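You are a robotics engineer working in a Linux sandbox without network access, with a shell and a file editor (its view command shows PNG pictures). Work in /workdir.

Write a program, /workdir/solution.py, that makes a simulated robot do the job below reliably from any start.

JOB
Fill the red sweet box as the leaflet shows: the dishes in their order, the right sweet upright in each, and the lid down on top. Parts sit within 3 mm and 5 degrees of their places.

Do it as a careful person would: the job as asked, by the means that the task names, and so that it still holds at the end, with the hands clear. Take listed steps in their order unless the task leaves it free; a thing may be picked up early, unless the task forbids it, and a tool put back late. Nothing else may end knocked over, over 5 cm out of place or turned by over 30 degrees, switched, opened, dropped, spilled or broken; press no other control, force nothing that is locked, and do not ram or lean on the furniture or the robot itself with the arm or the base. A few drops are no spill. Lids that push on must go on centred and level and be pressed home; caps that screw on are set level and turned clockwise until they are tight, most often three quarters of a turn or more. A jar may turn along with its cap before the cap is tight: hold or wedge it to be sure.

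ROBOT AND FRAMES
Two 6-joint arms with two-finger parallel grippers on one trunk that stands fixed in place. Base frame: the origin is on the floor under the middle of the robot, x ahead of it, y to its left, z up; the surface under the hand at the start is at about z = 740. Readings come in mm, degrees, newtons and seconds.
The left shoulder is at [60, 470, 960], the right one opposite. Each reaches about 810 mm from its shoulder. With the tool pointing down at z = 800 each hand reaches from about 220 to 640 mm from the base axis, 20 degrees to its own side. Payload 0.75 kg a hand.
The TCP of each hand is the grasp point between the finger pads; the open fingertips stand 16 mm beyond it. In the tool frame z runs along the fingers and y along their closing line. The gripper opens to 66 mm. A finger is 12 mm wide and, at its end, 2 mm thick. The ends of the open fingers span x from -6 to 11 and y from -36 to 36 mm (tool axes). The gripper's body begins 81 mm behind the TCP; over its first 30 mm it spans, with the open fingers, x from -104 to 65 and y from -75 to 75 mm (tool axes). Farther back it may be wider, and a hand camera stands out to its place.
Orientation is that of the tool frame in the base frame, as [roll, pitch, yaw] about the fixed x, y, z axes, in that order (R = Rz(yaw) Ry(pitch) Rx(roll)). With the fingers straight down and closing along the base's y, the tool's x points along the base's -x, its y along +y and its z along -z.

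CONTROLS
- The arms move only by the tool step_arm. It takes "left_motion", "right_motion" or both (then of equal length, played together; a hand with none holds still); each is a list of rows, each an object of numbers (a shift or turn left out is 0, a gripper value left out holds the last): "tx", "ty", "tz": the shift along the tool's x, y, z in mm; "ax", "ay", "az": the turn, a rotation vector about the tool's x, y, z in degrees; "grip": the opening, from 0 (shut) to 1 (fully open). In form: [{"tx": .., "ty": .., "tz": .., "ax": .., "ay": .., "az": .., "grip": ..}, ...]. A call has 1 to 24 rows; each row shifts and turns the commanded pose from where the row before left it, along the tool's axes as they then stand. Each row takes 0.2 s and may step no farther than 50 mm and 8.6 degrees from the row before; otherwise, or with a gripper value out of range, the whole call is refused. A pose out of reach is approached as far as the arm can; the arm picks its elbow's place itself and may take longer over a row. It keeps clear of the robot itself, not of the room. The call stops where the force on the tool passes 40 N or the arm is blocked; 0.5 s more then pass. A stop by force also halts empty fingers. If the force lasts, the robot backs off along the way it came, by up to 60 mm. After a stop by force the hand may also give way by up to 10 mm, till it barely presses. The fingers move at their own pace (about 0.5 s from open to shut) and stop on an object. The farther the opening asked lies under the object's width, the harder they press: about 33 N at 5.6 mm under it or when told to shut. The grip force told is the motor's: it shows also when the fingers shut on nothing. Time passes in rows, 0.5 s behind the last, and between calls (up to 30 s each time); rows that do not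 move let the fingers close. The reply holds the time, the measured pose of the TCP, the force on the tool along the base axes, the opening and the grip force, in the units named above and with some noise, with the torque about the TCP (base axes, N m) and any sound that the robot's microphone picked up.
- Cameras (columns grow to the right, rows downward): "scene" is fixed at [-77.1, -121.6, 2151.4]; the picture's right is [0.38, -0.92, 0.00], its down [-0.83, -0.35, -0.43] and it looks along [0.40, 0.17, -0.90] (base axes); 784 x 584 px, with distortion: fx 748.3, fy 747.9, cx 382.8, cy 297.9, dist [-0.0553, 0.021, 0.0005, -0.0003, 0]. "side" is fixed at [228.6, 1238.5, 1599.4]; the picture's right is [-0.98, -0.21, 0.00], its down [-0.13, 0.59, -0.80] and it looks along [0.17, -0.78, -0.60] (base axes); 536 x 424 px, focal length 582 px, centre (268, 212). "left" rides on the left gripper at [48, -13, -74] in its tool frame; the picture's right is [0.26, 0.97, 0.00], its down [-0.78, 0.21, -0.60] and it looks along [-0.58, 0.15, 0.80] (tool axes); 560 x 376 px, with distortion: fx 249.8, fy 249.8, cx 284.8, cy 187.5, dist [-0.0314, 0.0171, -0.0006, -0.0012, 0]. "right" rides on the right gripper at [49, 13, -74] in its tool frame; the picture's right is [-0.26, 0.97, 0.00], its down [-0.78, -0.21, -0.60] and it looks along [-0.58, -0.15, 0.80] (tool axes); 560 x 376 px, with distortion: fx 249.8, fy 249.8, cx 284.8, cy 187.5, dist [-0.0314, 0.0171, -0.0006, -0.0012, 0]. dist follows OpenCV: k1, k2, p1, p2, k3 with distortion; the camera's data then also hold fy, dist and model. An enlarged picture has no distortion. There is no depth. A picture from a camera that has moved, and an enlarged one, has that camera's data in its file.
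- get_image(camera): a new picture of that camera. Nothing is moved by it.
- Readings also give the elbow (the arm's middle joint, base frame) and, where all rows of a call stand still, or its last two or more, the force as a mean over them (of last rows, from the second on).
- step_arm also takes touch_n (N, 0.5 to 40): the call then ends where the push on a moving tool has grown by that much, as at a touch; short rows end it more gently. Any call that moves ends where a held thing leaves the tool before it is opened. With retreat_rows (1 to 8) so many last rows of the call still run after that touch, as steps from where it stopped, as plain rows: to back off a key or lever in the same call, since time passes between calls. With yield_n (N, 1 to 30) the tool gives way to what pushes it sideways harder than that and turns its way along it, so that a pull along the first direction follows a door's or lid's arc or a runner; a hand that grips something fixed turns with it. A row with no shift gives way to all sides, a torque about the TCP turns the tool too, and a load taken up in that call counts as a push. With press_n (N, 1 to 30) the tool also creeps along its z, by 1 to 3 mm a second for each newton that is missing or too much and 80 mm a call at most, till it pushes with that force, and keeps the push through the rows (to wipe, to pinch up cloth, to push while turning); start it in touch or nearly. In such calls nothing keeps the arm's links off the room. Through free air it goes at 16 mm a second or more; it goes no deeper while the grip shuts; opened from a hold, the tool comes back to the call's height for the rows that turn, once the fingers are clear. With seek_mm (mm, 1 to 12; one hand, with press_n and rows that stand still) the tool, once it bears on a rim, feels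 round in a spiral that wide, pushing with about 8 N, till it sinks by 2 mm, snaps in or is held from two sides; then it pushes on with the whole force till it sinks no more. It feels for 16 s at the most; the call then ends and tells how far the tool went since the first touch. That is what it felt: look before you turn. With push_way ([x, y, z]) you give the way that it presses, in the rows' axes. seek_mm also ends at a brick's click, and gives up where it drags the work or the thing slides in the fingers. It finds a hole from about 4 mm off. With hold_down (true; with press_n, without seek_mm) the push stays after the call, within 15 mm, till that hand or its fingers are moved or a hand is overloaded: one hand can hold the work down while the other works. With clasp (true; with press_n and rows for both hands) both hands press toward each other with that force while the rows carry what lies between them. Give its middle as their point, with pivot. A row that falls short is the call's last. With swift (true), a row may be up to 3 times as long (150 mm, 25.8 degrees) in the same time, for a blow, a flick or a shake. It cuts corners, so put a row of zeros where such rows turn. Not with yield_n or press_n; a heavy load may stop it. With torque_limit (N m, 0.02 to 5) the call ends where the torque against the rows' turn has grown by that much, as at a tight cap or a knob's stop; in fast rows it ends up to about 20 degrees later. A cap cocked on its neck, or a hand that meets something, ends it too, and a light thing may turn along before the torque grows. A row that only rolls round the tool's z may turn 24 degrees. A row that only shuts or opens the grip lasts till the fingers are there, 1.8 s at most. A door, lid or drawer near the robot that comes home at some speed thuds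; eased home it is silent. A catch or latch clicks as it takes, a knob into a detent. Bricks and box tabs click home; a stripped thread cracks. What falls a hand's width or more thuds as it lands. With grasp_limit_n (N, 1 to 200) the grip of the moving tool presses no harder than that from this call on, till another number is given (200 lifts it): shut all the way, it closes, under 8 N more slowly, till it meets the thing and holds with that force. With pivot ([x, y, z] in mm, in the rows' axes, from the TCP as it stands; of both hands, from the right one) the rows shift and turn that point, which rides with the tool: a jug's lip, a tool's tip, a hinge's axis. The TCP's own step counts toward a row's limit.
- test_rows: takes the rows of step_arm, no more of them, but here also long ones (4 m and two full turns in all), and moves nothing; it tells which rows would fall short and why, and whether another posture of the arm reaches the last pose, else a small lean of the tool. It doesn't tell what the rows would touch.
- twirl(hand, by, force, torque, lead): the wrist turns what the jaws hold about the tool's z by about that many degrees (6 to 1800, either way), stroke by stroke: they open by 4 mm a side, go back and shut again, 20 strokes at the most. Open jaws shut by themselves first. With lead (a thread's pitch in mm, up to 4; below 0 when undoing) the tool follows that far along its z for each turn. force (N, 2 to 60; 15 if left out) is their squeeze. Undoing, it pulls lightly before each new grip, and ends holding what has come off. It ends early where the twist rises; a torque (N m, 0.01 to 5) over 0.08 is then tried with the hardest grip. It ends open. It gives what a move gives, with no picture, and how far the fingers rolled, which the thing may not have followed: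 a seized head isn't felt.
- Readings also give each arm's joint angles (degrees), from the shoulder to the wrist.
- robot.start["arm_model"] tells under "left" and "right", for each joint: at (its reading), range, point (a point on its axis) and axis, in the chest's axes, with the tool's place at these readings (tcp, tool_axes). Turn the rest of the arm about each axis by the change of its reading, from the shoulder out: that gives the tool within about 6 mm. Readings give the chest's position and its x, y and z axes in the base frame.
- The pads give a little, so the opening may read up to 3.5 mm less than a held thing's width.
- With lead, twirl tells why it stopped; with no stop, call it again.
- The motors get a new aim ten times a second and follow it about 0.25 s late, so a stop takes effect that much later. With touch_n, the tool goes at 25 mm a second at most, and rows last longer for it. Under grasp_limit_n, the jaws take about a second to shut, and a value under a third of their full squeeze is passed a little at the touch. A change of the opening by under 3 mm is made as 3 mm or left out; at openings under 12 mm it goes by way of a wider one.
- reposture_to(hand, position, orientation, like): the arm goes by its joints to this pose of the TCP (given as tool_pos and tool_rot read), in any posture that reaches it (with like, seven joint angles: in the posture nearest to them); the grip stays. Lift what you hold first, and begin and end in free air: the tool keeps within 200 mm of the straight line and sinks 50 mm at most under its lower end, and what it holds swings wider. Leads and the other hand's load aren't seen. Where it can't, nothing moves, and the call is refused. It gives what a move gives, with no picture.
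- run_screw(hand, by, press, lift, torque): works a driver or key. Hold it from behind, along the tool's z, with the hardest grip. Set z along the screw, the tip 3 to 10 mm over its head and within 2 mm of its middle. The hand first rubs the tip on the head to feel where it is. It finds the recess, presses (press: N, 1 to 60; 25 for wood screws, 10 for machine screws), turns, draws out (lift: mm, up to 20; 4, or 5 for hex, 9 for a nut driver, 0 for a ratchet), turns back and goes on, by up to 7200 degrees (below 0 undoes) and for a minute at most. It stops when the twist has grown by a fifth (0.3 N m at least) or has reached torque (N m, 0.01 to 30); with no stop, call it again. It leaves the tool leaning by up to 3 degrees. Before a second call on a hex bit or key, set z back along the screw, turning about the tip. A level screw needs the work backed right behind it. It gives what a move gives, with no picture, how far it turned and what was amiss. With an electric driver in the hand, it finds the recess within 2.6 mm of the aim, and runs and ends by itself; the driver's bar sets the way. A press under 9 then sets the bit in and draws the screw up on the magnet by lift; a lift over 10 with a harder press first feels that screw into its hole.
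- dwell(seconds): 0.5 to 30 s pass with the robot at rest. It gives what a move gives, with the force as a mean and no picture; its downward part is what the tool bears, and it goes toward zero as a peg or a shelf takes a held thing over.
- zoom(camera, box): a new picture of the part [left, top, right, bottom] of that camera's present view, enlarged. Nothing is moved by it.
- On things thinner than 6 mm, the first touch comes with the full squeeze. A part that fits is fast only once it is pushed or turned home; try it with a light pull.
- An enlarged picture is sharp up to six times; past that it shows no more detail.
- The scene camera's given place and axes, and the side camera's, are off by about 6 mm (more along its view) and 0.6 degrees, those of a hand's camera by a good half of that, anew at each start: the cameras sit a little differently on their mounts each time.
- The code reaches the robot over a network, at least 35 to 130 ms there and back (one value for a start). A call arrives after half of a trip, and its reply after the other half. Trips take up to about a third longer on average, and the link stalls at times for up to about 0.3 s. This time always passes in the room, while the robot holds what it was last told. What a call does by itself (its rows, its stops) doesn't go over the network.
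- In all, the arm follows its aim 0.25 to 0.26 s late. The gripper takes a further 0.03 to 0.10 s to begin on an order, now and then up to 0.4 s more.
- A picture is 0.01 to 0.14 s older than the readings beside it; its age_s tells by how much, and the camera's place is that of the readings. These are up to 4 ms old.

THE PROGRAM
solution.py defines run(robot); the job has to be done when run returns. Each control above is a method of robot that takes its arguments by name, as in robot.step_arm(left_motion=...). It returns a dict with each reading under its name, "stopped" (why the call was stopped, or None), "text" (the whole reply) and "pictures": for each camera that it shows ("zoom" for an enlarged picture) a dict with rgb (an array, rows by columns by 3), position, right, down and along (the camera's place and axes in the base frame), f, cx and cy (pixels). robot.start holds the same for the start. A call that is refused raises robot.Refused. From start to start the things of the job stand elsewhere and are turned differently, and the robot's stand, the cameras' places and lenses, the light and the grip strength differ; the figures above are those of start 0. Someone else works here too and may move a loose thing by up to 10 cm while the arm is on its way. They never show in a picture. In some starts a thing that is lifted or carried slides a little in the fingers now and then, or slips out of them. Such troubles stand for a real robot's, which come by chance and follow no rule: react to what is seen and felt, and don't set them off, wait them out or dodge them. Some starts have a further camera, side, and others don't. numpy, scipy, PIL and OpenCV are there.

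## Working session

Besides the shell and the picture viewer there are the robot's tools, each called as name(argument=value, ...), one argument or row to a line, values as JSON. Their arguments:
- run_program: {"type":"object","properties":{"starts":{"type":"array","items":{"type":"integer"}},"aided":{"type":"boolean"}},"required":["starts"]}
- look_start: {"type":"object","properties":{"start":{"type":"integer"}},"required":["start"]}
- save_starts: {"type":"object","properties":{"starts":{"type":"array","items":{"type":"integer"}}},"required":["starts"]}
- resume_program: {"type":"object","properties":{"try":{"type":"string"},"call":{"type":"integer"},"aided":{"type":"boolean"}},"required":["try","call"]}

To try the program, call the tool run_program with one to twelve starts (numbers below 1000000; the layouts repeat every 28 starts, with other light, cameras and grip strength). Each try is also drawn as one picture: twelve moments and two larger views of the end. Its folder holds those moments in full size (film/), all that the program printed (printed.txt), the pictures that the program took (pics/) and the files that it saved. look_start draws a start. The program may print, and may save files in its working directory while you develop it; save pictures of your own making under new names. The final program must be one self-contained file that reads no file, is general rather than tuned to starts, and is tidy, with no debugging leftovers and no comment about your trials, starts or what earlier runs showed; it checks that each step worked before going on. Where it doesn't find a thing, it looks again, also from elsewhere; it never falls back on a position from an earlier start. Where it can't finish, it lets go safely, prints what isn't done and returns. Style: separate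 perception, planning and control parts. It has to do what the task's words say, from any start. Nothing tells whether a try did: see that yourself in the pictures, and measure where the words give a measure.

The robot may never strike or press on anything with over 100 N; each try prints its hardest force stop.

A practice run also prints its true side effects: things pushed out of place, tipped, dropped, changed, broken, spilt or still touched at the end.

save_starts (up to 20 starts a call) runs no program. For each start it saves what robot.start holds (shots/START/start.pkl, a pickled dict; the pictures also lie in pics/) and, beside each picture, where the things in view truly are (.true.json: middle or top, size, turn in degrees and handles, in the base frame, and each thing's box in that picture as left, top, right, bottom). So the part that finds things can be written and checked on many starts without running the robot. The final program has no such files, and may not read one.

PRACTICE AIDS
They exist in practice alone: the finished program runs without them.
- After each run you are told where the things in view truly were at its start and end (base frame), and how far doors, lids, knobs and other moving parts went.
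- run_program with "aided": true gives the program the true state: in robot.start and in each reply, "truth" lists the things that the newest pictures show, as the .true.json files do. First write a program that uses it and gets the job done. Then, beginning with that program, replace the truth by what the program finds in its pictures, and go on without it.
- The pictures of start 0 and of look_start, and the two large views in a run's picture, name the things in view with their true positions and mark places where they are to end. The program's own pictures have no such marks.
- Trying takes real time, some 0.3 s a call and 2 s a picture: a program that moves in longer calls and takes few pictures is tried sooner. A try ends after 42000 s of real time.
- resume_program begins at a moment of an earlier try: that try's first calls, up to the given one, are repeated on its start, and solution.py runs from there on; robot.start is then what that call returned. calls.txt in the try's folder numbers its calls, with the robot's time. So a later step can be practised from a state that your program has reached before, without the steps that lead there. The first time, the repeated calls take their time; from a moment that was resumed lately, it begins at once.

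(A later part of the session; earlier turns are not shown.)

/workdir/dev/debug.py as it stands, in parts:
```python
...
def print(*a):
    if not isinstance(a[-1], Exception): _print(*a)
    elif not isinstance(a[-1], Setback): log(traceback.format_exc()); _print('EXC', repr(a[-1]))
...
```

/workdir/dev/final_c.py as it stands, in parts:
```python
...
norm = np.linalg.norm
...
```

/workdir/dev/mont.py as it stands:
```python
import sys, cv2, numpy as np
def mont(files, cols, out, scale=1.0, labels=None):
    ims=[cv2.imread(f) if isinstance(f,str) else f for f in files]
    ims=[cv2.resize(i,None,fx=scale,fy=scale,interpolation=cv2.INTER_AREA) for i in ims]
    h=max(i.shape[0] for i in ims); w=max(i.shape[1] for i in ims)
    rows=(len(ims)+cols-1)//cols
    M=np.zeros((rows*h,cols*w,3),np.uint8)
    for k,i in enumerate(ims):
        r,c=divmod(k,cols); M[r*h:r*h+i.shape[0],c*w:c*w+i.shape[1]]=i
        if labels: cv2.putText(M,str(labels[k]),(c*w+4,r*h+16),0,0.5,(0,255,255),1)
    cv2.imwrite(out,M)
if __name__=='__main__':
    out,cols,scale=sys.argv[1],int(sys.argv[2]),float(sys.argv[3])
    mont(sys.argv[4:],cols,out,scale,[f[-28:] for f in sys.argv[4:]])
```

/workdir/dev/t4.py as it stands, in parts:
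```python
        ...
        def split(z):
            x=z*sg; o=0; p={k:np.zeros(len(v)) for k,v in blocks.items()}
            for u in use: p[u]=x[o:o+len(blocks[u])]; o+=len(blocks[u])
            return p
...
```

run_program(
  starts=[1009,20011,300003,437,5550,777000],
  aided=false,
)

```text
start 1009: the program ran to its end; ended at 1322 s after 903 calls; force stops 0; side effects: none; picture: runs/026_start1009/film.png
truly, at the start (base frame, mm): lacquer sweet box middle [531.0, 8.0, 748.0], turned 83.0 degrees; white centre dish middle [386.0, 125.0, 753.0], turned 71.0 degrees; pink fan dish middle [595.0, 345.0, 753.0], turned -119.0 degrees; yellow fan dish middle [420.0, 258.0, 753.0], turned -44.0 degrees; green fan dish middle [638.0, 195.0, 753.0], turned 112.0 degrees; blue fan dish middle [485.0, 434.0, 753.0], turned 76.0 degrees; orange fan dish middle [527.0, 221.0, 753.0], turned -90.0 degrees; purple fan dish middle [734.0, 327.0, 753.0], turned 92.0 degrees; small mooncake middle [308.0, -43.0, 749.0], turned 9.0 degrees; green tea cake middle [587.0, -206.0, 749.0], turned -148.0 degrees; taro cake middle [307.0, -331.0, 755.0], turned -142.0 degrees; red foil sweet middle [328.0, 32.0, 753.0], turned -38.0 degrees; sesame ball middle [454.0, -181.0, 753.0], turned -67.0 degrees; almond cake middle [321.0, -259.0, 754.0], turned 39.0 degrees; peach bun middle [315.0, -96.0, 757.0], turned 6.0 degrees; sweet box lid middle [543.0, -398.0, 770.0], turned -83.0 degrees
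truly, at the end (base frame, mm): lacquer sweet box middle [480.0, 181.0, 748.0], turned 82.0 degrees; white centre dish middle [480.0, 181.0, 758.0], turned 143.0 degrees; pink fan dish middle [542.0, 172.0, 758.0], turned -98.0 degrees; yellow fan dish middle [517.0, 229.0, 758.0], turned -38.0 degrees; green fan dish middle [455.0, 239.0, 758.0], turned 22.0 degrees; blue fan dish middle [418.0, 190.0, 758.0], turned 82.0 degrees; orange fan dish middle [442.0, 131.0, 758.0], turned 143.0 degrees; purple fan dish middle [504.0, 123.0, 758.0], turned -158.0 degrees; small mooncake middle [480.0, 180.0, 758.0], turned 26.0 degrees; green tea cake middle [542.0, 172.0, 758.0], turned -95.0 degrees; taro cake middle [518.0, 230.0, 758.0], turned -78.0 degrees; red foil sweet middle [455.0, 238.0, 759.0], turned 58.0 degrees; sesame ball middle [418.0, 189.0, 762.0], turned -7.0 degrees; almond cake middle [442.0, 131.0, 757.0], turned 69.0 degrees; peach bun middle [503.0, 123.0, 763.0], turned 40.0 degrees; sweet box lid middle [481.0, 180.0, 779.0], turned -38.0 degrees
Setback: yellow is not where it was
The box is filled and shut.

start 20011: the program ran to its end; ended at 1091 s after 766 calls; force stops 0; side effects: none; picture: runs/026_start20011/film.png
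truly, at the start (base frame, mm): lacquer sweet box middle [494.0, 75.0, 748.0], turned -85.0 degrees; white centre dish middle [315.0, 156.0, 753.0], turned -82.0 degrees; pink fan dish middle [531.0, 547.0, 753.0], turned -125.0 degrees; yellow fan dish middle [299.0, 262.0, 753.0], turned -116.0 degrees; green fan dish middle [544.0, 281.0, 753.0], turned -84.0 degrees; blue fan dish middle [349.0, 543.0, 753.0], turned 35.0 degrees; orange fan dish middle [450.0, 293.0, 753.0], turned -88.0 degrees; purple fan dish middle [666.0, 369.0, 753.0], turned 1.0 degrees; small mooncake middle [310.0, -219.0, 749.0], turned -53.0 degrees; green tea cake middle [292.0, -74.0, 749.0], turned -91.0 degrees; taro cake middle [476.0, -467.0, 749.0], turned 41.0 degrees; red foil sweet middle [329.0, 88.0, 756.0], turned 12.0 degrees; sesame ball middle [441.0, -111.0, 755.0], turned 95.0 degrees; almond cake middle [450.0, -384.0, 748.0], turned -127.0 degrees; peach bun middle [319.0, 27.0, 760.0], turned 76.0 degrees; sweet box lid middle [536.0, -209.0, 770.0], turned -79.0 degrees
truly, at the end (base frame, mm): lacquer sweet box middle [453.0, 129.0, 748.0], turned -86.0 degrees; white centre dish middle [453.0, 129.0, 758.0], turned -26.0 degrees; pink fan dish middle [516.0, 133.0, 758.0], turned -86.0 degrees; yellow fan dish middle [481.0, 185.0, 758.0], turned -26.0 degrees; green fan dish middle [419.0, 180.0, 758.0], turned 34.0 degrees; blue fan dish middle [392.0, 123.0, 758.0], turned 94.0 degrees; orange fan dish middle [427.0, 71.0, 758.0], turned 154.0 degrees; purple fan dish middle [489.0, 78.0, 758.0], turned -146.0 degrees; small mooncake middle [455.0, 128.0, 758.0], turned -30.0 degrees; green tea cake middle [515.0, 134.0, 758.0], turned -87.0 degrees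; taro cake middle [480.0, 186.0, 758.0], turned 91.0 degrees; red foil sweet middle [419.0, 181.0, 759.0], turned 63.0 degrees; sesame ball middle [391.0, 123.0, 762.0], turned 26.0 degrees; almond cake middle [426.0, 72.0, 757.0], turned -138.0 degrees; peach bun middle [487.0, 78.0, 763.0], turned 96.0 degrees; sweet box lid middle [454.0, 129.0, 779.0], turned -85.0 degrees
The box is filled and shut.

start 300003: the program ran to its end; ended at 1256 s after 865 calls; force stops 0; side effects: none; picture: runs/026_start300003/film.png
truly, at the start (base frame, mm): lacquer sweet box middle [514.0, -8.0, 748.0], turned -108.0 degrees; white centre dish middle [365.0, 135.0, 753.0], turned -106.0 degrees; pink fan dish middle [548.0, 357.0, 753.0], turned -102.0 degrees; yellow fan dish middle [408.0, 233.0, 753.0], turned -92.0 degrees; green fan dish middle [709.0, 312.0, 753.0], turned -106.0 degrees; blue fan dish middle [442.0, 373.0, 753.0], turned -119.0 degrees; orange fan dish middle [539.0, 220.0, 753.0], turned -99.0 degrees; purple fan dish middle [698.0, 441.0, 753.0], turned 67.0 degrees; small mooncake middle [249.0, -213.0, 753.0], turned -105.0 degrees; green tea cake middle [318.0, -259.0, 753.0], turned 96.0 degrees; taro cake middle [342.0, -148.0, 753.0], turned -52.0 degrees; red foil sweet middle [364.0, 55.0, 756.0], turned 60.0 degrees; sesame ball middle [301.0, -46.0, 759.0], turned 145.0 degrees; almond cake middle [255.0, -137.0, 748.0], turned -27.0 degrees; peach bun middle [329.0, 230.0, 754.0], turned -49.0 degrees; sweet box lid middle [469.0, -282.0, 770.0], turned -107.0 degrees
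truly, at the end (base frame, mm): lacquer sweet box middle [501.0, 210.0, 748.0], turned -109.0 degrees; white centre dish middle [501.0, 210.0, 758.0], turned -109.0 degrees; pink fan dish middle [561.0, 190.0, 758.0], turned -109.0 degrees; yellow fan dish middle [548.0, 251.0, 758.0], turned -49.0 degrees; green fan dish middle [489.0, 272.0, 758.0], turned 11.0 degrees; blue fan dish middle [442.0, 230.0, 758.0], turned 71.0 degrees; orange fan dish middle [454.0, 170.0, 758.0], turned 131.0 degrees; purple fan dish middle [513.0, 149.0, 758.0], turned -169.0 degrees; small mooncake middle [501.0, 210.0, 758.0], turned 153.0 degrees; green tea cake middle [560.0, 191.0, 758.0], turned 161.0 degrees; taro cake middle [548.0, 250.0, 758.0], turned -2.0 degrees; red foil sweet middle [489.0, 272.0, 759.0], turned 87.0 degrees; sesame ball middle [443.0, 231.0, 762.0], turned 164.0 degrees; almond cake middle [454.0, 169.0, 757.0], turned -23.0 degrees; peach bun middle [514.0, 148.0, 763.0], turned -36.0 degrees; sweet box lid middle [502.0, 210.0, 779.0], turned -49.0 degrees
Setback: the left arm stopped in row 6 (left hand): the held thing left the tool; the commanded pose is now the measured one
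The box is filled and shut.

start 437: the program ran to its end; ended at 1418 s after 976 calls; force stops 0; side effects: none; picture: runs/026_start437/film.png
truly, at the start (base frame, mm): lacquer sweet box middle [531.0, -30.0, 748.0], turned -104.0 degrees; white centre dish middle [362.0, 105.0, 753.0], turned -90.0 degrees; pink fan dish middle [562.0, 338.0, 753.0], turned -110.0 degrees; yellow fan dish middle [409.0, 261.0, 753.0], turned 6.0 degrees; green fan dish middle [635.0, 209.0, 753.0], turned -88.0 degrees; blue fan dish middle [435.0, 399.0, 753.0], turned -101.0 degrees; orange fan dish middle [528.0, 180.0, 753.0], turned -103.0 degrees; purple fan dish middle [754.0, 347.0, 753.0], turned 25.0 degrees; small mooncake middle [308.0, -281.0, 755.0], turned -51.0 degrees; green tea cake middle [271.0, -376.0, 753.0], turned -7.0 degrees; taro cake middle [428.0, -542.0, 749.0], turned -23.0 degrees; red foil sweet middle [377.0, 1.0, 756.0], turned -100.0 degrees; sesame ball middle [321.0, -198.0, 759.0], turned -113.0 degrees; almond cake middle [256.0, -497.0, 748.0], turned 68.0 degrees; peach bun middle [270.0, -113.0, 754.0], turned -85.0 degrees; sweet box lid middle [485.0, -314.0, 770.0], turned -96.0 degrees
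truly, at the end (base frame, mm): lacquer sweet box middle [491.0, 193.0, 748.0], turned -105.0 degrees; white centre dish middle [491.0, 194.0, 758.0], turned -106.0 degrees; pink fan dish middle [551.0, 176.0, 758.0], turned -105.0 degrees; yellow fan dish middle [535.0, 237.0, 758.0], turned -46.0 degrees; green fan dish middle [474.0, 254.0, 758.0], turned 15.0 degrees; blue fan dish middle [431.0, 209.0, 758.0], turned 74.0 degrees; orange fan dish middle [447.0, 148.0, 758.0], turned 135.0 degrees; purple fan dish middle [506.0, 133.0, 758.0], turned -165.0 degrees; small mooncake middle [490.0, 194.0, 758.0], turned -64.0 degrees; green tea cake middle [551.0, 176.0, 758.0], turned -20.0 degrees; taro cake middle [534.0, 238.0, 758.0], turned 5.0 degrees; red foil sweet middle [475.0, 254.0, 759.0], turned -48.0 degrees; sesame ball middle [431.0, 208.0, 762.0], turned -70.0 degrees; almond cake middle [446.0, 149.0, 757.0], turned 36.0 degrees; peach bun middle [507.0, 133.0, 763.0], turned -94.0 degrees; sweet box lid middle [491.0, 193.0, 779.0], turned -46.0 degrees
Setback: orange is not where it was
The box is filled and shut.

start 5550: the program ran to its end; ended at 1061 s after 729 calls; force stops 0; side effects: none; picture: runs/026_start5550/film.png
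truly, at the start (base frame, mm): lacquer sweet box middle [542.0, 13.0, 748.0], turned -104.0 degrees; white centre dish middle [398.0, 138.0, 753.0], turned -100.0 degrees; pink fan dish middle [554.0, 378.0, 753.0], turned -110.0 degrees; yellow fan dish middle [456.0, 243.0, 753.0], turned -97.0 degrees; green fan dish middle [684.0, 274.0, 753.0], turned -32.0 degrees; blue fan dish middle [402.0, 382.0, 753.0], turned -95.0 degrees; orange fan dish middle [546.0, 235.0, 753.0], turned -95.0 degrees; purple fan dish middle [727.0, 385.0, 753.0], turned -105.0 degrees; small mooncake middle [329.0, -332.0, 755.0], turned -44.0 degrees; green tea cake middle [395.0, -15.0, 752.0], turned -11.0 degrees; taro cake middle [410.0, -396.0, 749.0], turned -49.0 degrees; red foil sweet middle [361.0, 68.0, 756.0], turned 9.0 degrees; sesame ball middle [346.0, -104.0, 759.0], turned -19.0 degrees; almond cake middle [268.0, -208.0, 748.0], turned 51.0 degrees; peach bun middle [297.0, -61.0, 754.0], turned 81.0 degrees; sweet box lid middle [502.0, -249.0, 770.0], turned -96.0 degrees
truly, at the end (base frame, mm): lacquer sweet box middle [534.0, 262.0, 748.0], turned -106.0 degrees; white centre dish middle [535.0, 262.0, 758.0], turned -165.0 degrees; pink fan dish middle [594.0, 246.0, 758.0], turned -105.0 degrees; yellow fan dish middle [579.0, 305.0, 758.0], turned -46.0 degrees; green fan dish middle [518.0, 323.0, 758.0], turned 14.0 degrees; blue fan dish middle [475.0, 279.0, 758.0], turned 74.0 degrees; orange fan dish middle [490.0, 218.0, 758.0], turned 134.0 degrees; purple fan dish middle [550.0, 202.0, 758.0], turned -166.0 degrees; small mooncake middle [534.0, 261.0, 758.0], turned -52.0 degrees; green tea cake middle [594.0, 246.0, 758.0], turned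 33.0 degrees; taro cake middle [579.0, 306.0, 758.0], turned 63.0 degrees; red foil sweet middle [518.0, 323.0, 759.0], turned 53.0 degrees; sesame ball middle [474.0, 278.0, 762.0], turned 25.0 degrees; almond cake middle [490.0, 219.0, 757.0], turned 90.0 degrees; peach bun middle [549.0, 201.0, 763.0], turned 81.0 degrees; sweet box lid middle [535.0, 263.0, 779.0], turned -46.0 degrees
The box is filled and shut.

start 777000: the program ran to its end; ended at 1167 s after 758 calls; force stops 0; side effects: none; picture: runs/026_start777000/film.png
truly, at the start (base frame, mm): lacquer sweet box middle [552.0, 136.0, 748.0], turned -84.0 degrees; white centre dish middle [386.0, 155.0, 753.0], turned -59.0 degrees; pink fan dish middle [475.0, 516.0, 753.0], turned -106.0 degrees; yellow fan dish middle [383.0, 319.0, 753.0], turned 118.0 degrees; green fan dish middle [557.0, 375.0, 753.0], turned -84.0 degrees; blue fan dish middle [372.0, 483.0, 753.0], turned -75.0 degrees; orange fan dish middle [477.0, 367.0, 753.0], turned -88.0 degrees; purple fan dish middle [669.0, 501.0, 753.0], turned 17.0 degrees; small mooncake middle [657.0, -70.0, 749.0], turned 71.0 degrees; green tea cake middle [292.0, 331.0, 749.0], turned -47.0 degrees; taro cake middle [379.0, -366.0, 755.0], turned 97.0 degrees; red foil sweet middle [329.0, 72.0, 754.0], turned -114.0 degrees; sesame ball middle [417.0, -18.0, 753.0], turned -68.0 degrees; almond cake middle [504.0, -55.0, 748.0], turned -47.0 degrees; peach bun middle [332.0, -96.0, 757.0], turned 156.0 degrees; sweet box lid middle [599.0, -239.0, 770.0], turned 10.0 degrees
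truly, at the end (base frame, mm): lacquer sweet box middle [490.0, 199.0, 748.0], turned -84.0 degrees; white centre dish middle [489.0, 199.0, 758.0], turned -24.0 degrees; pink fan dish middle [551.0, 206.0, 758.0], turned -84.0 degrees; yellow fan dish middle [516.0, 256.0, 758.0], turned -24.0 degrees; green fan dish middle [454.0, 250.0, 758.0], turned 36.0 degrees; blue fan dish middle [429.0, 192.0, 758.0], turned 96.0 degrees; orange fan dish middle [465.0, 142.0, 758.0], turned 156.0 degrees; purple fan dish middle [527.0, 149.0, 758.0], turned -144.0 degrees; small mooncake middle [489.0, 200.0, 758.0], turned 167.0 degrees; green tea cake middle [551.0, 207.0, 758.0], turned -100.0 degrees; taro cake middle [514.0, 256.0, 758.0], turned 176.0 degrees; red foil sweet middle [455.0, 249.0, 759.0], turned -25.0 degrees; sesame ball middle [427.0, 192.0, 762.0], turned -47.0 degrees; almond cake middle [464.0, 141.0, 757.0], turned 49.0 degrees; peach bun middle [528.0, 149.0, 763.0], turned -174.0 degrees; sweet box lid middle [490.0, 199.0, 779.0], turned 96.0 degrees
The box is filled and shut.
```

```bash
cd /workdir && cmp solution.py dev/final_c.py && cmp solution.py runs/026_start437/solution.py && echo same && ls runs | tail -8 && cat > dev/measure.py <<'E'
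"""Lines: start; box x y yaw; white, pink, yellow, green, blue, orange, purple x y yaw; mooncake, tea, taro, foil, sesame, almond, peach x y; lid x y yaw"""
import sys, numpy as np
w=lambda a,p:(a+p/2)%p-p/2
for l in sys.stdin:
    v=np.array(l.split(),float)
    if not len(v): continue
    st,box,D,S,lid=int(v[0]),v[1:4],v[4:25].reshape(7,3),v[25:39].reshape(7,2),v[39:42]
    a0=np.degrees(np.arctan2(*(D[1,:2]-box[:2])[::-1])); a0-=w(a0-box[2]-30,60); A=a0+60*np.arange(6)
    P=np.vstack([box[:2],box[:2]+62.5*np.c_[np.cos(np.radians(A)),np.sin(np.radians(A))]])
    yaw=np.r_[w(D[0,2]-box[2],60),w(D[1:,2]-A+90,360),w(lid[2]-box[2],60)]
    n=lambda x:np.linalg.norm(x,axis=-1)
    print(st,'dishes',n(D[:,:2]-P).max().round(1),'sweets',n(S-P).max().round(1),'in dish',n(S-D[:,:2]).max().round(1),'lid',n(lid[:2]-box[:2]).round(1),'turn',np.abs(yaw).max().round(1))
E
python dev/measure.py <<'E'
1009 480 181 82 480 181 143 542 172 -98 517 229 -38 455 239 22 418 190 82 442 131 143 504 123 -158 480 180 542 172 518 230 455 238 418 189 442 131 503 123 481 180 -38
20011 453 129 -86 453 129 -26 516 133 -86 481 185 -26 419 180 34 392 123 94 427 71 154 489 78 -146 455 128 515 134 480 186 419 181 391 123 426 72 487 78 454 129 -85
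300003 501 210 -109 501 210 -109 561 190 -109 548 251 -49 489 272 11 442 230 71 454 170 131 513 149 -169 501 210 560 191 548 250 489 272 443 231 454 169 514 148 502 210 -49
437 491 193 -105 491 194 -106 551 176 -105 535 237 -46 474 254 15 431 209 74 447 148 135 506 133 -165 490 194 551 176 534 238 475 254 431 208 446 149 507 133 491 193 -46
5550 534 262 -106 535 262 -165 594 246 -105 579 305 -46 518 323 14 475 279 74 490 218 134 550 202 -166 534 261 594 246 579 306 518 323 474 278 490 219 549 201 535 263 -46
777000 490 199 -84 489 199 -24 551 206 -84 516 256 -24 454 250 36 429 192 96 465 142 156 527 149 -144 489 200 551 207 514 256 455 249 427 192 464 141 528 149 490 199 96
E
```

```text
same
025_start45
025_start56
026_start1009
026_start20011
026_start300003
026_start437
026_start5550
026_start777000
1009 dishes 1.9 sweets 1.8 in dish 1.4 lid 1.4 turn 1.0
20011 dishes 2.3 sweets 2.2 in dish 2.2 lid 1.0 turn 1.0
300003 dishes 1.0 sweets 1.4 in dish 1.4 lid 1.0 turn 0.0
437 dishes 1.2 sweets 1.4 in dish 1.4 lid 0.0 turn 1.0
5550 dishes 1.2 sweets 1.2 in dish 1.4 lid 1.4 turn 1.0
777000 dishes 1.2 sweets 1.9 in dish 2.0 lid 0.0 turn 0.0
```

View /workdir/runs/026_start300003/film.png

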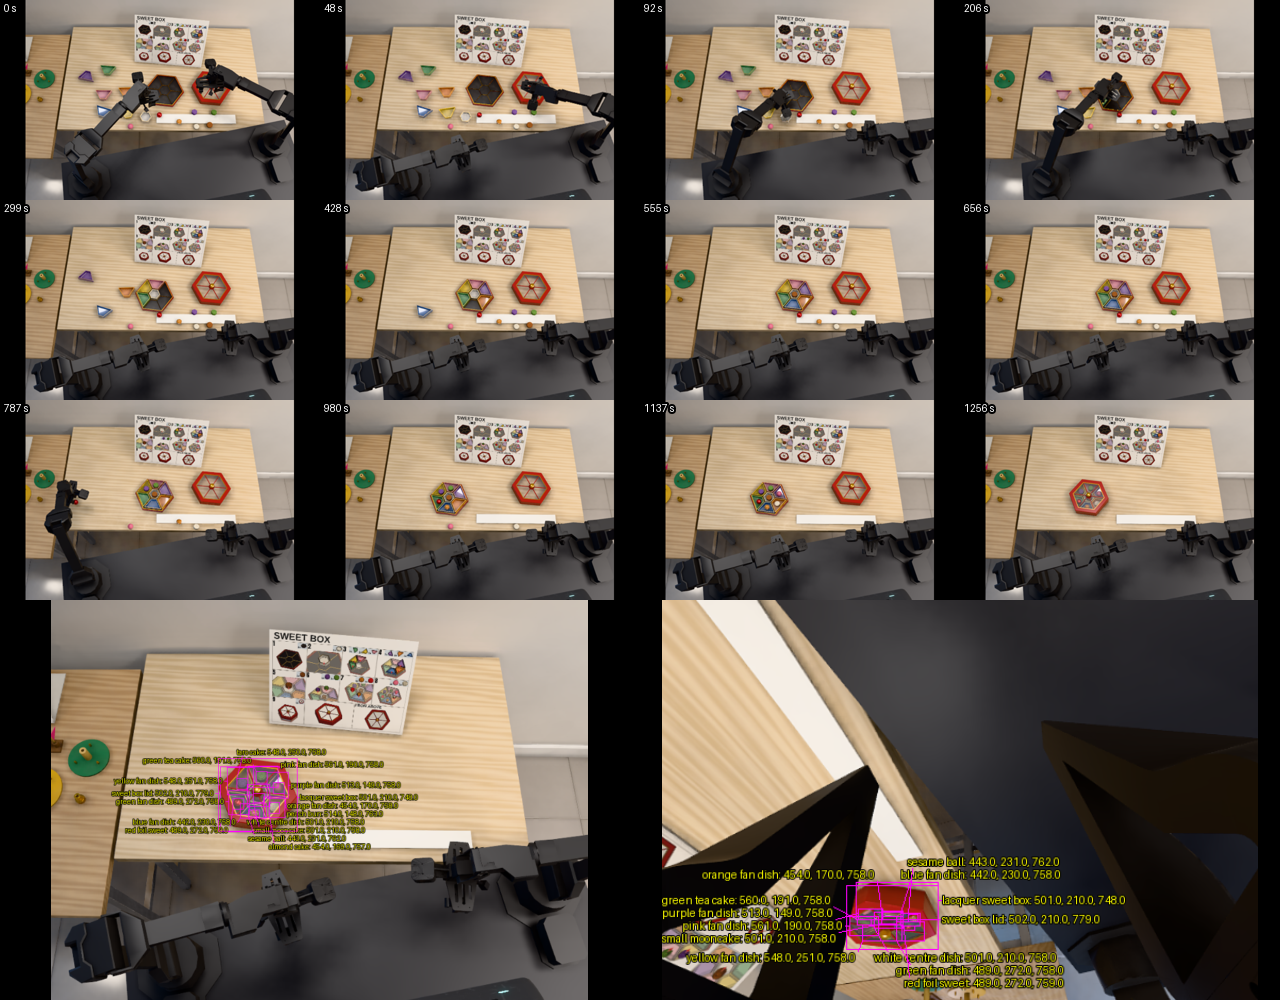

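```bash
cd /workdir; cmp solution.py dev/final_c.py && echo same; ls; ls tries 2>/dev/null | tail -20; cat dev/pw.py; cat dev/measure.py
```

```text
same
__pycache__
dev
pics
runs
shots
solution.py
src
start0
import sys,os,glob
from mont import mont
run,t0,t1=sys.argv[1],float(sys.argv[2]),float(sys.argv[3]); out=sys.argv[4] if len(sys.argv)>4 else 'm1.png'
r='/workdir/runs/'+run; C=[l.split() for l in open(r+'/calls.txt')]
P=sorted([f for f in os.listdir(r+'/pics') if f.endswith('.png') and int(f.split('_')[0])>0],key=lambda f:int(f.split('_')[0]))
I=[c for c in C if c[3] in('get_image','zoom')]; assert len(I)==len(P),(len(I),len(P))
S=[(c,p) for c,p in zip(I,P) if t0<=float(c[1])<=t1]
print(' '.join(f'{c[0]}:{c[1]}{c[3][0]}' for c in C if t0<=float(c[1])<=t1))
import cv2
mont([cv2.resize(cv2.imread(r+'/pics/'+p),(560,376)) for c,p in S[:20]],5,'/workdir/dev/'+out,.55,[c[1]+' '+p for c,p in S])
"""Lines: start; box x y yaw; white, pink, yellow, green, blue, orange, purple x y yaw; mooncake, tea, taro, foil, sesame, almond, peach x y; lid x y yaw"""
import sys, numpy as np
w=lambda a,p:(a+p/2)%p-p/2
for l in sys.stdin:
    v=np.array(l.split(),float)
    if not len(v): continue
    st,box,D,S,lid=int(v[0]),v[1:4],v[4:25].reshape(7,3),v[25:39].reshape(7,2),v[39:42]
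    a0=np.degrees(np.arctan2(*(D[1,:2]-box[:2])[::-1])); a0-=w(a0-box[2]-30,60); A=a0+60*np.arange(6)
    P=np.vstack([box[:2],box[:2]+62.5*np.c_[np.cos(np.radians(A)),np.sin(np.radians(A))]])
    yaw=np.r_[w(D[0,2]-box[2],60),w(D[1:,2]-A+90,360),w(lid[2]-box[2],60)]
    n=lambda x:np.linalg.norm(x,axis=-1)
    print(st,'dishes',n(D[:,:2]-P).max().round(1),'sweets',n(S-P).max().round(1),'in dish',n(S-D[:,:2]).max().round(1),'lid',n(lid[:2]-box[:2]).round(1),'turn',np.abs(yaw).max().round(1))
```

```bash
cd /workdir; ls runs | tail -14; for s in 300003 1009 437; do echo == $s; ls runs/026_start$s; cat runs/026_start$s/printed.txt; done; head -5 runs/026_start300003/calls.txt
```

```text
024_start26
024_start27
024_start43
024_start45
024_start56
024_start60
025_start45
025_start56
026_start1009
026_start20011
026_start300003
026_start437
026_start5550
026_start777000
== 300003
calls.txt
film
film.png
pics
printed.txt
solution.py
Setback: the left arm stopped in row 6 (left hand): the held thing left the tool; the commanded pose is now the measured one
The box is filled and shut.
== 1009
calls.txt
film
film.png
pics
printed.txt
solution.py
Setback: yellow is not where it was
The box is filled and shut.
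== 437
calls.txt
film
film.png
pics
printed.txt
solution.py
Setback: orange is not where it was
The box is filled and shut.
1 0.1 s get_image
2 0.2 s get_image
3 0.3 s get_image
4 3.5 s step_arm
5 6.6 s step_arm
```

run_program(
  starts=[2802,8403,14005,56007,280008,840015],
)

```text
start 2802: the program ran to its end; ended at 1136 s after 792 calls; force stops 0; side effects: none; picture: runs/027_start2802/film.png
truly, at the start (base frame, mm): lacquer sweet box middle [523.0, 72.0, 748.0], turned -89.0 degrees; white centre dish middle [346.0, 203.0, 753.0], turned 175.0 degrees; pink fan dish middle [540.0, 449.0, 753.0], turned -95.0 degrees; yellow fan dish middle [393.0, 307.0, 753.0], turned 50.0 degrees; green fan dish middle [636.0, 310.0, 753.0], turned -122.0 degrees; blue fan dish middle [446.0, 489.0, 753.0], turned -81.0 degrees; orange fan dish middle [514.0, 330.0, 753.0], turned -90.0 degrees; purple fan dish middle [751.0, 467.0, 753.0], turned 0.0 degrees; small mooncake middle [372.0, -179.0, 754.0], turned -15.0 degrees; green tea cake middle [374.0, -261.0, 749.0], turned 78.0 degrees; taro cake middle [309.0, -87.0, 753.0], turned 139.0 degrees; red foil sweet middle [319.0, 77.0, 752.0], turned 12.0 degrees; sesame ball middle [304.0, 13.0, 753.0], turned -62.0 degrees; almond cake middle [401.0, -423.0, 748.0], turned 71.0 degrees; peach bun middle [302.0, -153.0, 757.0], turned 128.0 degrees; sweet box lid middle [528.0, -203.0, 770.0], turned -98.0 degrees
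truly, at the end (base frame, mm): lacquer sweet box middle [500.0, 173.0, 748.0], turned -89.0 degrees; white centre dish middle [499.0, 174.0, 758.0], turned -150.0 degrees; pink fan dish middle [563.0, 173.0, 758.0], turned -89.0 degrees; yellow fan dish middle [531.0, 227.0, 758.0], turned -29.0 degrees; green fan dish middle [469.0, 227.0, 758.0], turned 31.0 degrees; blue fan dish middle [438.0, 172.0, 758.0], turned 91.0 degrees; orange fan dish middle [470.0, 119.0, 758.0], turned 151.0 degrees; purple fan dish middle [531.0, 119.0, 758.0], turned -149.0 degrees; small mooncake middle [499.0, 172.0, 758.0], turned 27.0 degrees; green tea cake middle [562.0, 175.0, 758.0], turned 125.0 degrees; taro cake middle [530.0, 227.0, 758.0], turned 156.0 degrees; red foil sweet middle [470.0, 228.0, 759.0], turned 43.0 degrees; sesame ball middle [436.0, 172.0, 762.0], turned -31.0 degrees; almond cake middle [469.0, 118.0, 757.0], turned 147.0 degrees; peach bun middle [533.0, 119.0, 763.0], turned 140.0 degrees; sweet box lid middle [500.0, 172.0, 779.0], turned -29.0 degrees
The box is filled and shut.

start 8403: the program ran to its end; ended at 1031 s after 746 calls; force stops 0; side effects: none; picture: runs/027_start8403/film.png
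truly, at the start (base frame, mm): lacquer sweet box middle [576.0, 109.0, 748.0], turned -86.0 degrees; white centre dish middle [379.0, 190.0, 753.0], turned -90.0 degrees; pink fan dish middle [513.0, 470.0, 753.0], turned -93.0 degrees; yellow fan dish middle [430.0, 285.0, 753.0], turned -177.0 degrees; green fan dish middle [720.0, 347.0, 753.0], turned -34.0 degrees; blue fan dish middle [399.0, 382.0, 753.0], turned 91.0 degrees; orange fan dish middle [585.0, 311.0, 753.0], turned -93.0 degrees; purple fan dish middle [630.0, 535.0, 753.0], turned 120.0 degrees; small mooncake middle [432.0, -25.0, 755.0], turned 64.0 degrees; green tea cake middle [354.0, -10.0, 749.0], turned -82.0 degrees; taro cake middle [401.0, -354.0, 752.0], turned 36.0 degrees; red foil sweet middle [398.0, 60.0, 756.0], turned -178.0 degrees; sesame ball middle [427.0, -270.0, 759.0], turned -157.0 degrees; almond cake middle [476.0, -390.0, 748.0], turned 12.0 degrees; peach bun middle [363.0, -64.0, 757.0], turned 100.0 degrees; sweet box lid middle [612.0, -232.0, 770.0], turned -90.0 degrees
truly, at the end (base frame, mm): lacquer sweet box middle [514.0, 237.0, 748.0], turned -87.0 degrees; white centre dish middle [514.0, 236.0, 758.0], turned -87.0 degrees; pink fan dish middle [577.0, 238.0, 758.0], turned -87.0 degrees; yellow fan dish middle [542.0, 291.0, 758.0], turned -28.0 degrees; green fan dish middle [480.0, 290.0, 758.0], turned 33.0 degrees; blue fan dish middle [451.0, 234.0, 758.0], turned 93.0 degrees; orange fan dish middle [486.0, 180.0, 758.0], turned 153.0 degrees; purple fan dish middle [546.0, 183.0, 758.0], turned -147.0 degrees; small mooncake middle [512.0, 235.0, 758.0], turned 34.0 degrees; green tea cake middle [575.0, 240.0, 758.0], turned -36.0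 degrees; taro cake middle [541.0, 292.0, 758.0], turned 104.0 degrees; red foil sweet middle [479.0, 289.0, 759.0], turned -145.0 degrees; sesame ball middle [451.0, 234.0, 762.0], turned -86.0 degrees; almond cake middle [485.0, 181.0, 757.0], turned 93.0 degrees; peach bun middle [547.0, 183.0, 763.0], turned 151.0 degrees; sweet box lid middle [513.0, 237.0, 779.0], turned -28.0 degrees
The box is filled and shut.

start 14005: the program ran to its end; ended at 893 s after 668 calls; force stops 0; side effects: none; picture: runs/027_start14005/film.png
truly, at the start (base frame, mm): lacquer sweet box middle [502.0, 217.0, 748.0], turned -79.0 degrees; white centre dish middle [319.0, 270.0, 753.0], turned -72.0 degrees; pink fan dish middle [418.0, 531.0, 753.0], turned -70.0 degrees; yellow fan dish middle [348.0, 385.0, 753.0], turned -88.0 degrees; green fan dish middle [582.0, 498.0, 753.0], turned -4.0 degrees; blue fan dish middle [281.0, 538.0, 753.0], turned 58.0 degrees; orange fan dish middle [477.0, 408.0, 753.0], turned -97.0 degrees; purple fan dish middle [466.0, 695.0, 753.0], turned -64.0 degrees; small mooncake middle [576.0, 67.0, 749.0], turned 44.0 degrees; green tea cake middle [344.0, 95.0, 755.0], turned -162.0 degrees; taro cake middle [549.0, -311.0, 749.0], turned 23.0 degrees; red foil sweet middle [352.0, 170.0, 756.0], turned 16.0 degrees; sesame ball middle [349.0, -156.0, 753.0], turned -71.0 degrees; almond cake middle [358.0, -31.0, 754.0], turned 168.0 degrees; peach bun middle [344.0, 40.0, 760.0], turned -174.0 degrees; sweet box lid middle [538.0, -100.0, 770.0], turned -78.0 degrees
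truly, at the end (base frame, mm): lacquer sweet box middle [502.0, 217.0, 748.0], turned -79.0 degrees; white centre dish middle [503.0, 217.0, 758.0], turned -80.0 degrees; pink fan dish middle [564.0, 228.0, 758.0], turned -79.0 degrees; yellow fan dish middle [523.0, 275.0, 758.0], turned -19.0 degrees; green fan dish middle [461.0, 263.0, 758.0], turned 41.0 degrees; blue fan dish middle [441.0, 206.0, 758.0], turned 101.0 degrees; orange fan dish middle [482.0, 158.0, 758.0], turned 161.0 degrees; purple fan dish middle [543.0, 170.0, 758.0], turned -139.0 degrees; small mooncake middle [504.0, 217.0, 758.0], turned 29.0 degrees; green tea cake middle [565.0, 227.0, 758.0], turned -129.0 degrees; taro cake middle [523.0, 276.0, 758.0], turned 21.0 degrees; red foil sweet middle [463.0, 263.0, 759.0], turned 38.0 degrees; sesame ball middle [442.0, 205.0, 762.0], turned -16.0 degrees; almond cake middle [483.0, 158.0, 757.0], turned -173.0 degrees; peach bun middle [543.0, 169.0, 763.0], turned -148.0 degrees; sweet box lid middle [503.0, 216.0, 779.0], turned -19.0 degrees
The box is filled and shut.

start 56007: the program ran to its end; ended at 1089 s after 797 calls; force stops 0; side effects: none; picture: runs/027_start56007/film.png
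truly, at the start (base frame, mm): lacquer sweet box middle [567.0, 136.0, 748.0], turned -85.0 degrees; white centre dish middle [397.0, 194.0, 753.0], turned -85.0 degrees; pink fan dish middle [480.0, 561.0, 753.0], turned -104.0 degrees; yellow fan dish middle [360.0, 299.0, 753.0], turned -83.0 degrees; green fan dish middle [606.0, 407.0, 753.0], turned 157.0 degrees; blue fan dish middle [355.0, 465.0, 753.0], turned -70.0 degrees; orange fan dish middle [469.0, 329.0, 753.0], turned -80.0 degrees; purple fan dish middle [676.0, 533.0, 753.0], turned 3.0 degrees; small mooncake middle [456.0, -177.0, 753.0], turned 101.0 degrees; green tea cake middle [441.0, -51.0, 753.0], turned -70.0 degrees; taro cake middle [634.0, -370.0, 749.0], turned 123.0 degrees; red foil sweet middle [353.0, 116.0, 754.0], turned 51.0 degrees; sesame ball middle [405.0, -378.0, 753.0], turned -53.0 degrees; almond cake middle [396.0, -247.0, 754.0], turned -41.0 degrees; peach bun middle [330.0, 12.0, 754.0], turned -146.0 degrees; sweet box lid middle [594.0, -162.0, 770.0], turned -84.0 degrees
truly, at the end (base frame, mm): lacquer sweet box middle [507.0, 214.0, 748.0], turned -86.0 degrees; white centre dish middle [508.0, 214.0, 758.0], turned -26.0 degrees; pink fan dish middle [569.0, 218.0, 758.0], turned -87.0 degrees; yellow fan dish middle [535.0, 269.0, 758.0], turned -26.0 degrees; green fan dish middle [472.0, 266.0, 758.0], turned 34.0 degrees; blue fan dish middle [446.0, 210.0, 758.0], turned 94.0 degrees; orange fan dish middle [480.0, 159.0, 758.0], turned 154.0 degrees; purple fan dish middle [544.0, 163.0, 758.0], turned -146.0 degrees; small mooncake middle [508.0, 213.0, 758.0], turned 166.0 degrees; green tea cake middle [569.0, 218.0, 758.0], turned 2.0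 degrees; taro cake middle [535.0, 270.0, 758.0], turned 165.0 degrees; red foil sweet middle [473.0, 266.0, 759.0], turned 84.0 degrees; sesame ball middle [446.0, 209.0, 762.0], turned 16.0 degrees; almond cake middle [480.0, 160.0, 757.0], turned 60.0 degrees; peach bun middle [542.0, 163.0, 763.0], turned -119.0 degrees; sweet box lid middle [508.0, 214.0, 779.0], turned -26.0 degrees
Setback: orange is not where it was
The box is filled and shut.

start 280008: the program ran to its end; ended at 1111 s after 773 calls; force stops 0; side effects: none; picture: runs/027_start280008/film.png
truly, at the start (base frame, mm): lacquer sweet box middle [594.0, 79.0, 748.0], turned -70.0 degrees; white centre dish middle [358.0, 143.0, 753.0], turned -87.0 degrees; pink fan dish middle [453.0, 452.0, 753.0], turned -77.0 degrees; yellow fan dish middle [351.0, 288.0, 753.0], turned -109.0 degrees; green fan dish middle [625.0, 287.0, 753.0], turned -12.0 degrees; blue fan dish middle [348.0, 435.0, 753.0], turned -125.0 degrees; orange fan dish middle [475.0, 288.0, 753.0], turned -45.0 degrees; purple fan dish middle [596.0, 478.0, 753.0], turned 51.0 degrees; small mooncake middle [446.0, -207.0, 754.0], turned -21.0 degrees; green tea cake middle [387.0, 0.0, 752.0], turned 124.0 degrees; taro cake middle [456.0, -55.0, 755.0], turned -81.0 degrees; red foil sweet middle [389.0, 73.0, 756.0], turned 57.0 degrees; sesame ball middle [411.0, -98.0, 755.0], turned -104.0 degrees; almond cake middle [466.0, -354.0, 748.0], turned 16.0 degrees; peach bun middle [419.0, 169.0, 754.0], turned 106.0 degrees; sweet box lid middle [643.0, -221.0, 770.0], turned -78.0 degrees
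truly, at the end (base frame, mm): lacquer sweet box middle [548.0, 313.0, 748.0], turned -73.0 degrees; white centre dish middle [548.0, 312.0, 758.0], turned -73.0 degrees; pink fan dish middle [606.0, 331.0, 758.0], turned -73.0 degrees; yellow fan dish middle [562.0, 374.0, 758.0], turned -13.0 degrees; green fan dish middle [502.0, 354.0, 758.0], turned 48.0 degrees; blue fan dish middle [488.0, 293.0, 758.0], turned 108.0 degrees; orange fan dish middle [535.0, 251.0, 758.0], turned 167.0 degrees; purple fan dish middle [593.0, 269.0, 758.0], turned -133.0 degrees; small mooncake middle [547.0, 311.0, 758.0], turned -32.0 degrees; green tea cake middle [607.0, 330.0, 758.0], turned -173.0 degrees; taro cake middle [562.0, 373.0, 758.0], turned -100.0 degrees; red foil sweet middle [502.0, 353.0, 759.0], turned 89.0 degrees; sesame ball middle [489.0, 294.0, 762.0], turned -73.0 degrees; almond cake middle [535.0, 251.0, 757.0], turned 137.0 degrees; peach bun middle [594.0, 270.0, 763.0], turned 136.0 degrees; sweet box lid middle [547.0, 312.0, 779.0], turned -13.0 degrees
Setback: almond is nowhere to be seen
The box is filled and shut.

start 840015: the program ran to its end; ended at 1389 s after 975 calls; force stops 1, the hardest at 40 N; side effects: none; picture: runs/027_start840015/film.png
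truly, at the start (base frame, mm): lacquer sweet box middle [492.0, 3.0, 748.0], turned -96.0 degrees; white centre dish middle [345.0, 121.0, 753.0], turned 11.0 degrees; pink fan dish middle [560.0, 417.0, 753.0], turned -114.0 degrees; yellow fan dish middle [392.0, 247.0, 753.0], turned -108.0 degrees; green fan dish middle [618.0, 248.0, 753.0], turned -81.0 degrees; blue fan dish middle [429.0, 374.0, 753.0], turned 59.0 degrees; orange fan dish middle [507.0, 212.0, 753.0], turned -99.0 degrees; purple fan dish middle [743.0, 341.0, 753.0], turned -127.0 degrees; small mooncake middle [337.0, -548.0, 749.0], turned -172.0 degrees; green tea cake middle [287.0, -42.0, 753.0], turned 147.0 degrees; taro cake middle [251.0, -229.0, 749.0], turned -100.0 degrees; red foil sweet middle [286.0, 20.0, 750.0], turned 33.0 degrees; sesame ball middle [311.0, -252.0, 759.0], turned 140.0 degrees; almond cake middle [331.0, -307.0, 753.0], turned -82.0 degrees; peach bun middle [315.0, -162.0, 760.0], turned 132.0 degrees; sweet box lid middle [473.0, -288.0, 770.0], turned -96.0 degrees
truly, at the end (base frame, mm): lacquer sweet box middle [460.0, 150.0, 748.0], turned -96.0 degrees; white centre dish middle [460.0, 149.0, 758.0], turned 84.0 degrees; pink fan dish middle [522.0, 142.0, 758.0], turned -96.0 degrees; yellow fan dish middle [496.0, 200.0, 758.0], turned -36.0 degrees; green fan dish middle [435.0, 208.0, 758.0], turned 24.0 degrees; blue fan dish middle [399.0, 156.0, 758.0], turned 84.0 degrees; orange fan dish middle [423.0, 101.0, 758.0], turned 144.0 degrees; purple fan dish middle [485.0, 94.0, 758.0], turned -156.0 degrees; small mooncake middle [461.0, 149.0, 758.0], turned -42.0 degrees; green tea cake middle [521.0, 143.0, 758.0], turned -115.0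 degrees; taro cake middle [496.0, 200.0, 758.0], turned -54.0 degrees; red foil sweet middle [435.0, 207.0, 759.0], turned 57.0 degrees; sesame ball middle [399.0, 155.0, 762.0], turned 170.0 degrees; almond cake middle [424.0, 101.0, 757.0], turned 84.0 degrees; peach bun middle [484.0, 93.0, 763.0], turned 155.0 degrees; sweet box lid middle [459.0, 151.0, 779.0], turned -36.0 degrees
Setback: box is not where it was
Setback: the right arm stopped in row 4 (right hand): the force on the tool passed its limit at 40 N (the readings are from after the stop); the commanded pose is now the measured one
Setback: box is not where it was
Setback: box is not where it was
The box is filled and shut.
```

```bash
cd /workdir/dev; python measure.py <<E
2802 500 173 -89 499 174 -150 563 173 -89 531 227 -29 469 227 31 438 172 91 470 119 151 531 119 -149 499 172 562 175 530 227 470 228 436 172 469 118 533 119 500 172 -29
8403 514 237 -87 514 236 -87 577 238 -87 542 291 -28 480 290 33 451 234 93 486 180 153 546 183 -147 512 235 575 240 541 292 479 289 451 234 485 181 547 183 513 237 -28
14005 502 217 -79 503 217 -80 564 228 -79 523 275 -19 461 263 41 441 206 101 482 158 161 543 170 -139 504 217 565 227 523 276 463 263 442 205 483 158 543 169 503 216 -19
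56007 507 214 -86 508 214 -26 569 218 -87 535 269 -26 472 266 34 446 210 94 480 159 154 544 163 -146 508 213 569 218 535 270 473 266 446 209 480 160 542 163 508 214 -26
280008 548 313 -73 548 312 -73 606 331 -73 562 374 -13 502 354 48 488 293 108 535 251 167 593 269 -133 547 311 607 330 562 373 502 353 489 294 535 251 594 270 547 312 -13
840015 460 150 -96 460 149 84 522 142 -96 496 200 -36 435 208 24 399 156 84 423 101 144 485 94 -156 461 149 521 143 496 200 435 207 399 155 424 101 484 93 459 151 -36
E
ls ../runs/027_start840015/film; grep -n "not where it was" ../solution.py
```

```text
2802 dishes 1.4 sweets 2.6 in dish 2.2 lid 1.0 turn 1.0
8403 dishes 2.6 sweets 2.8 in dish 2.8 lid 1.0 turn 1.0
14005 dishes 1.3 sweets 2.5 in dish 2.0 lid 1.4 turn 1.0
56007 dishes 2.2 sweets 2.2 in dish 2.0 lid 1.0 turn 1.0
280008 dishes 1.8 sweets 2.6 in dish 1.4 lid 1.4 turn 1.0
840015 dishes 1.6 sweets 1.9 in dish 1.4 lid 1.4 turn 0.0
00_0s.png
01_74s.png
02_120s.png
03_233s.png
04_378s.png
05_589s.png
06_720s.png
07_899s.png
08_1019s.png
09_1240s.png
10_1286s.png
11_1389s.png
2147:            raise Setback(f"{name} is not where it was")
2192:        raise Setback(f"{name} is not where it was")
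2240:                raise Setback(f"{landmark} is not where it was")
```

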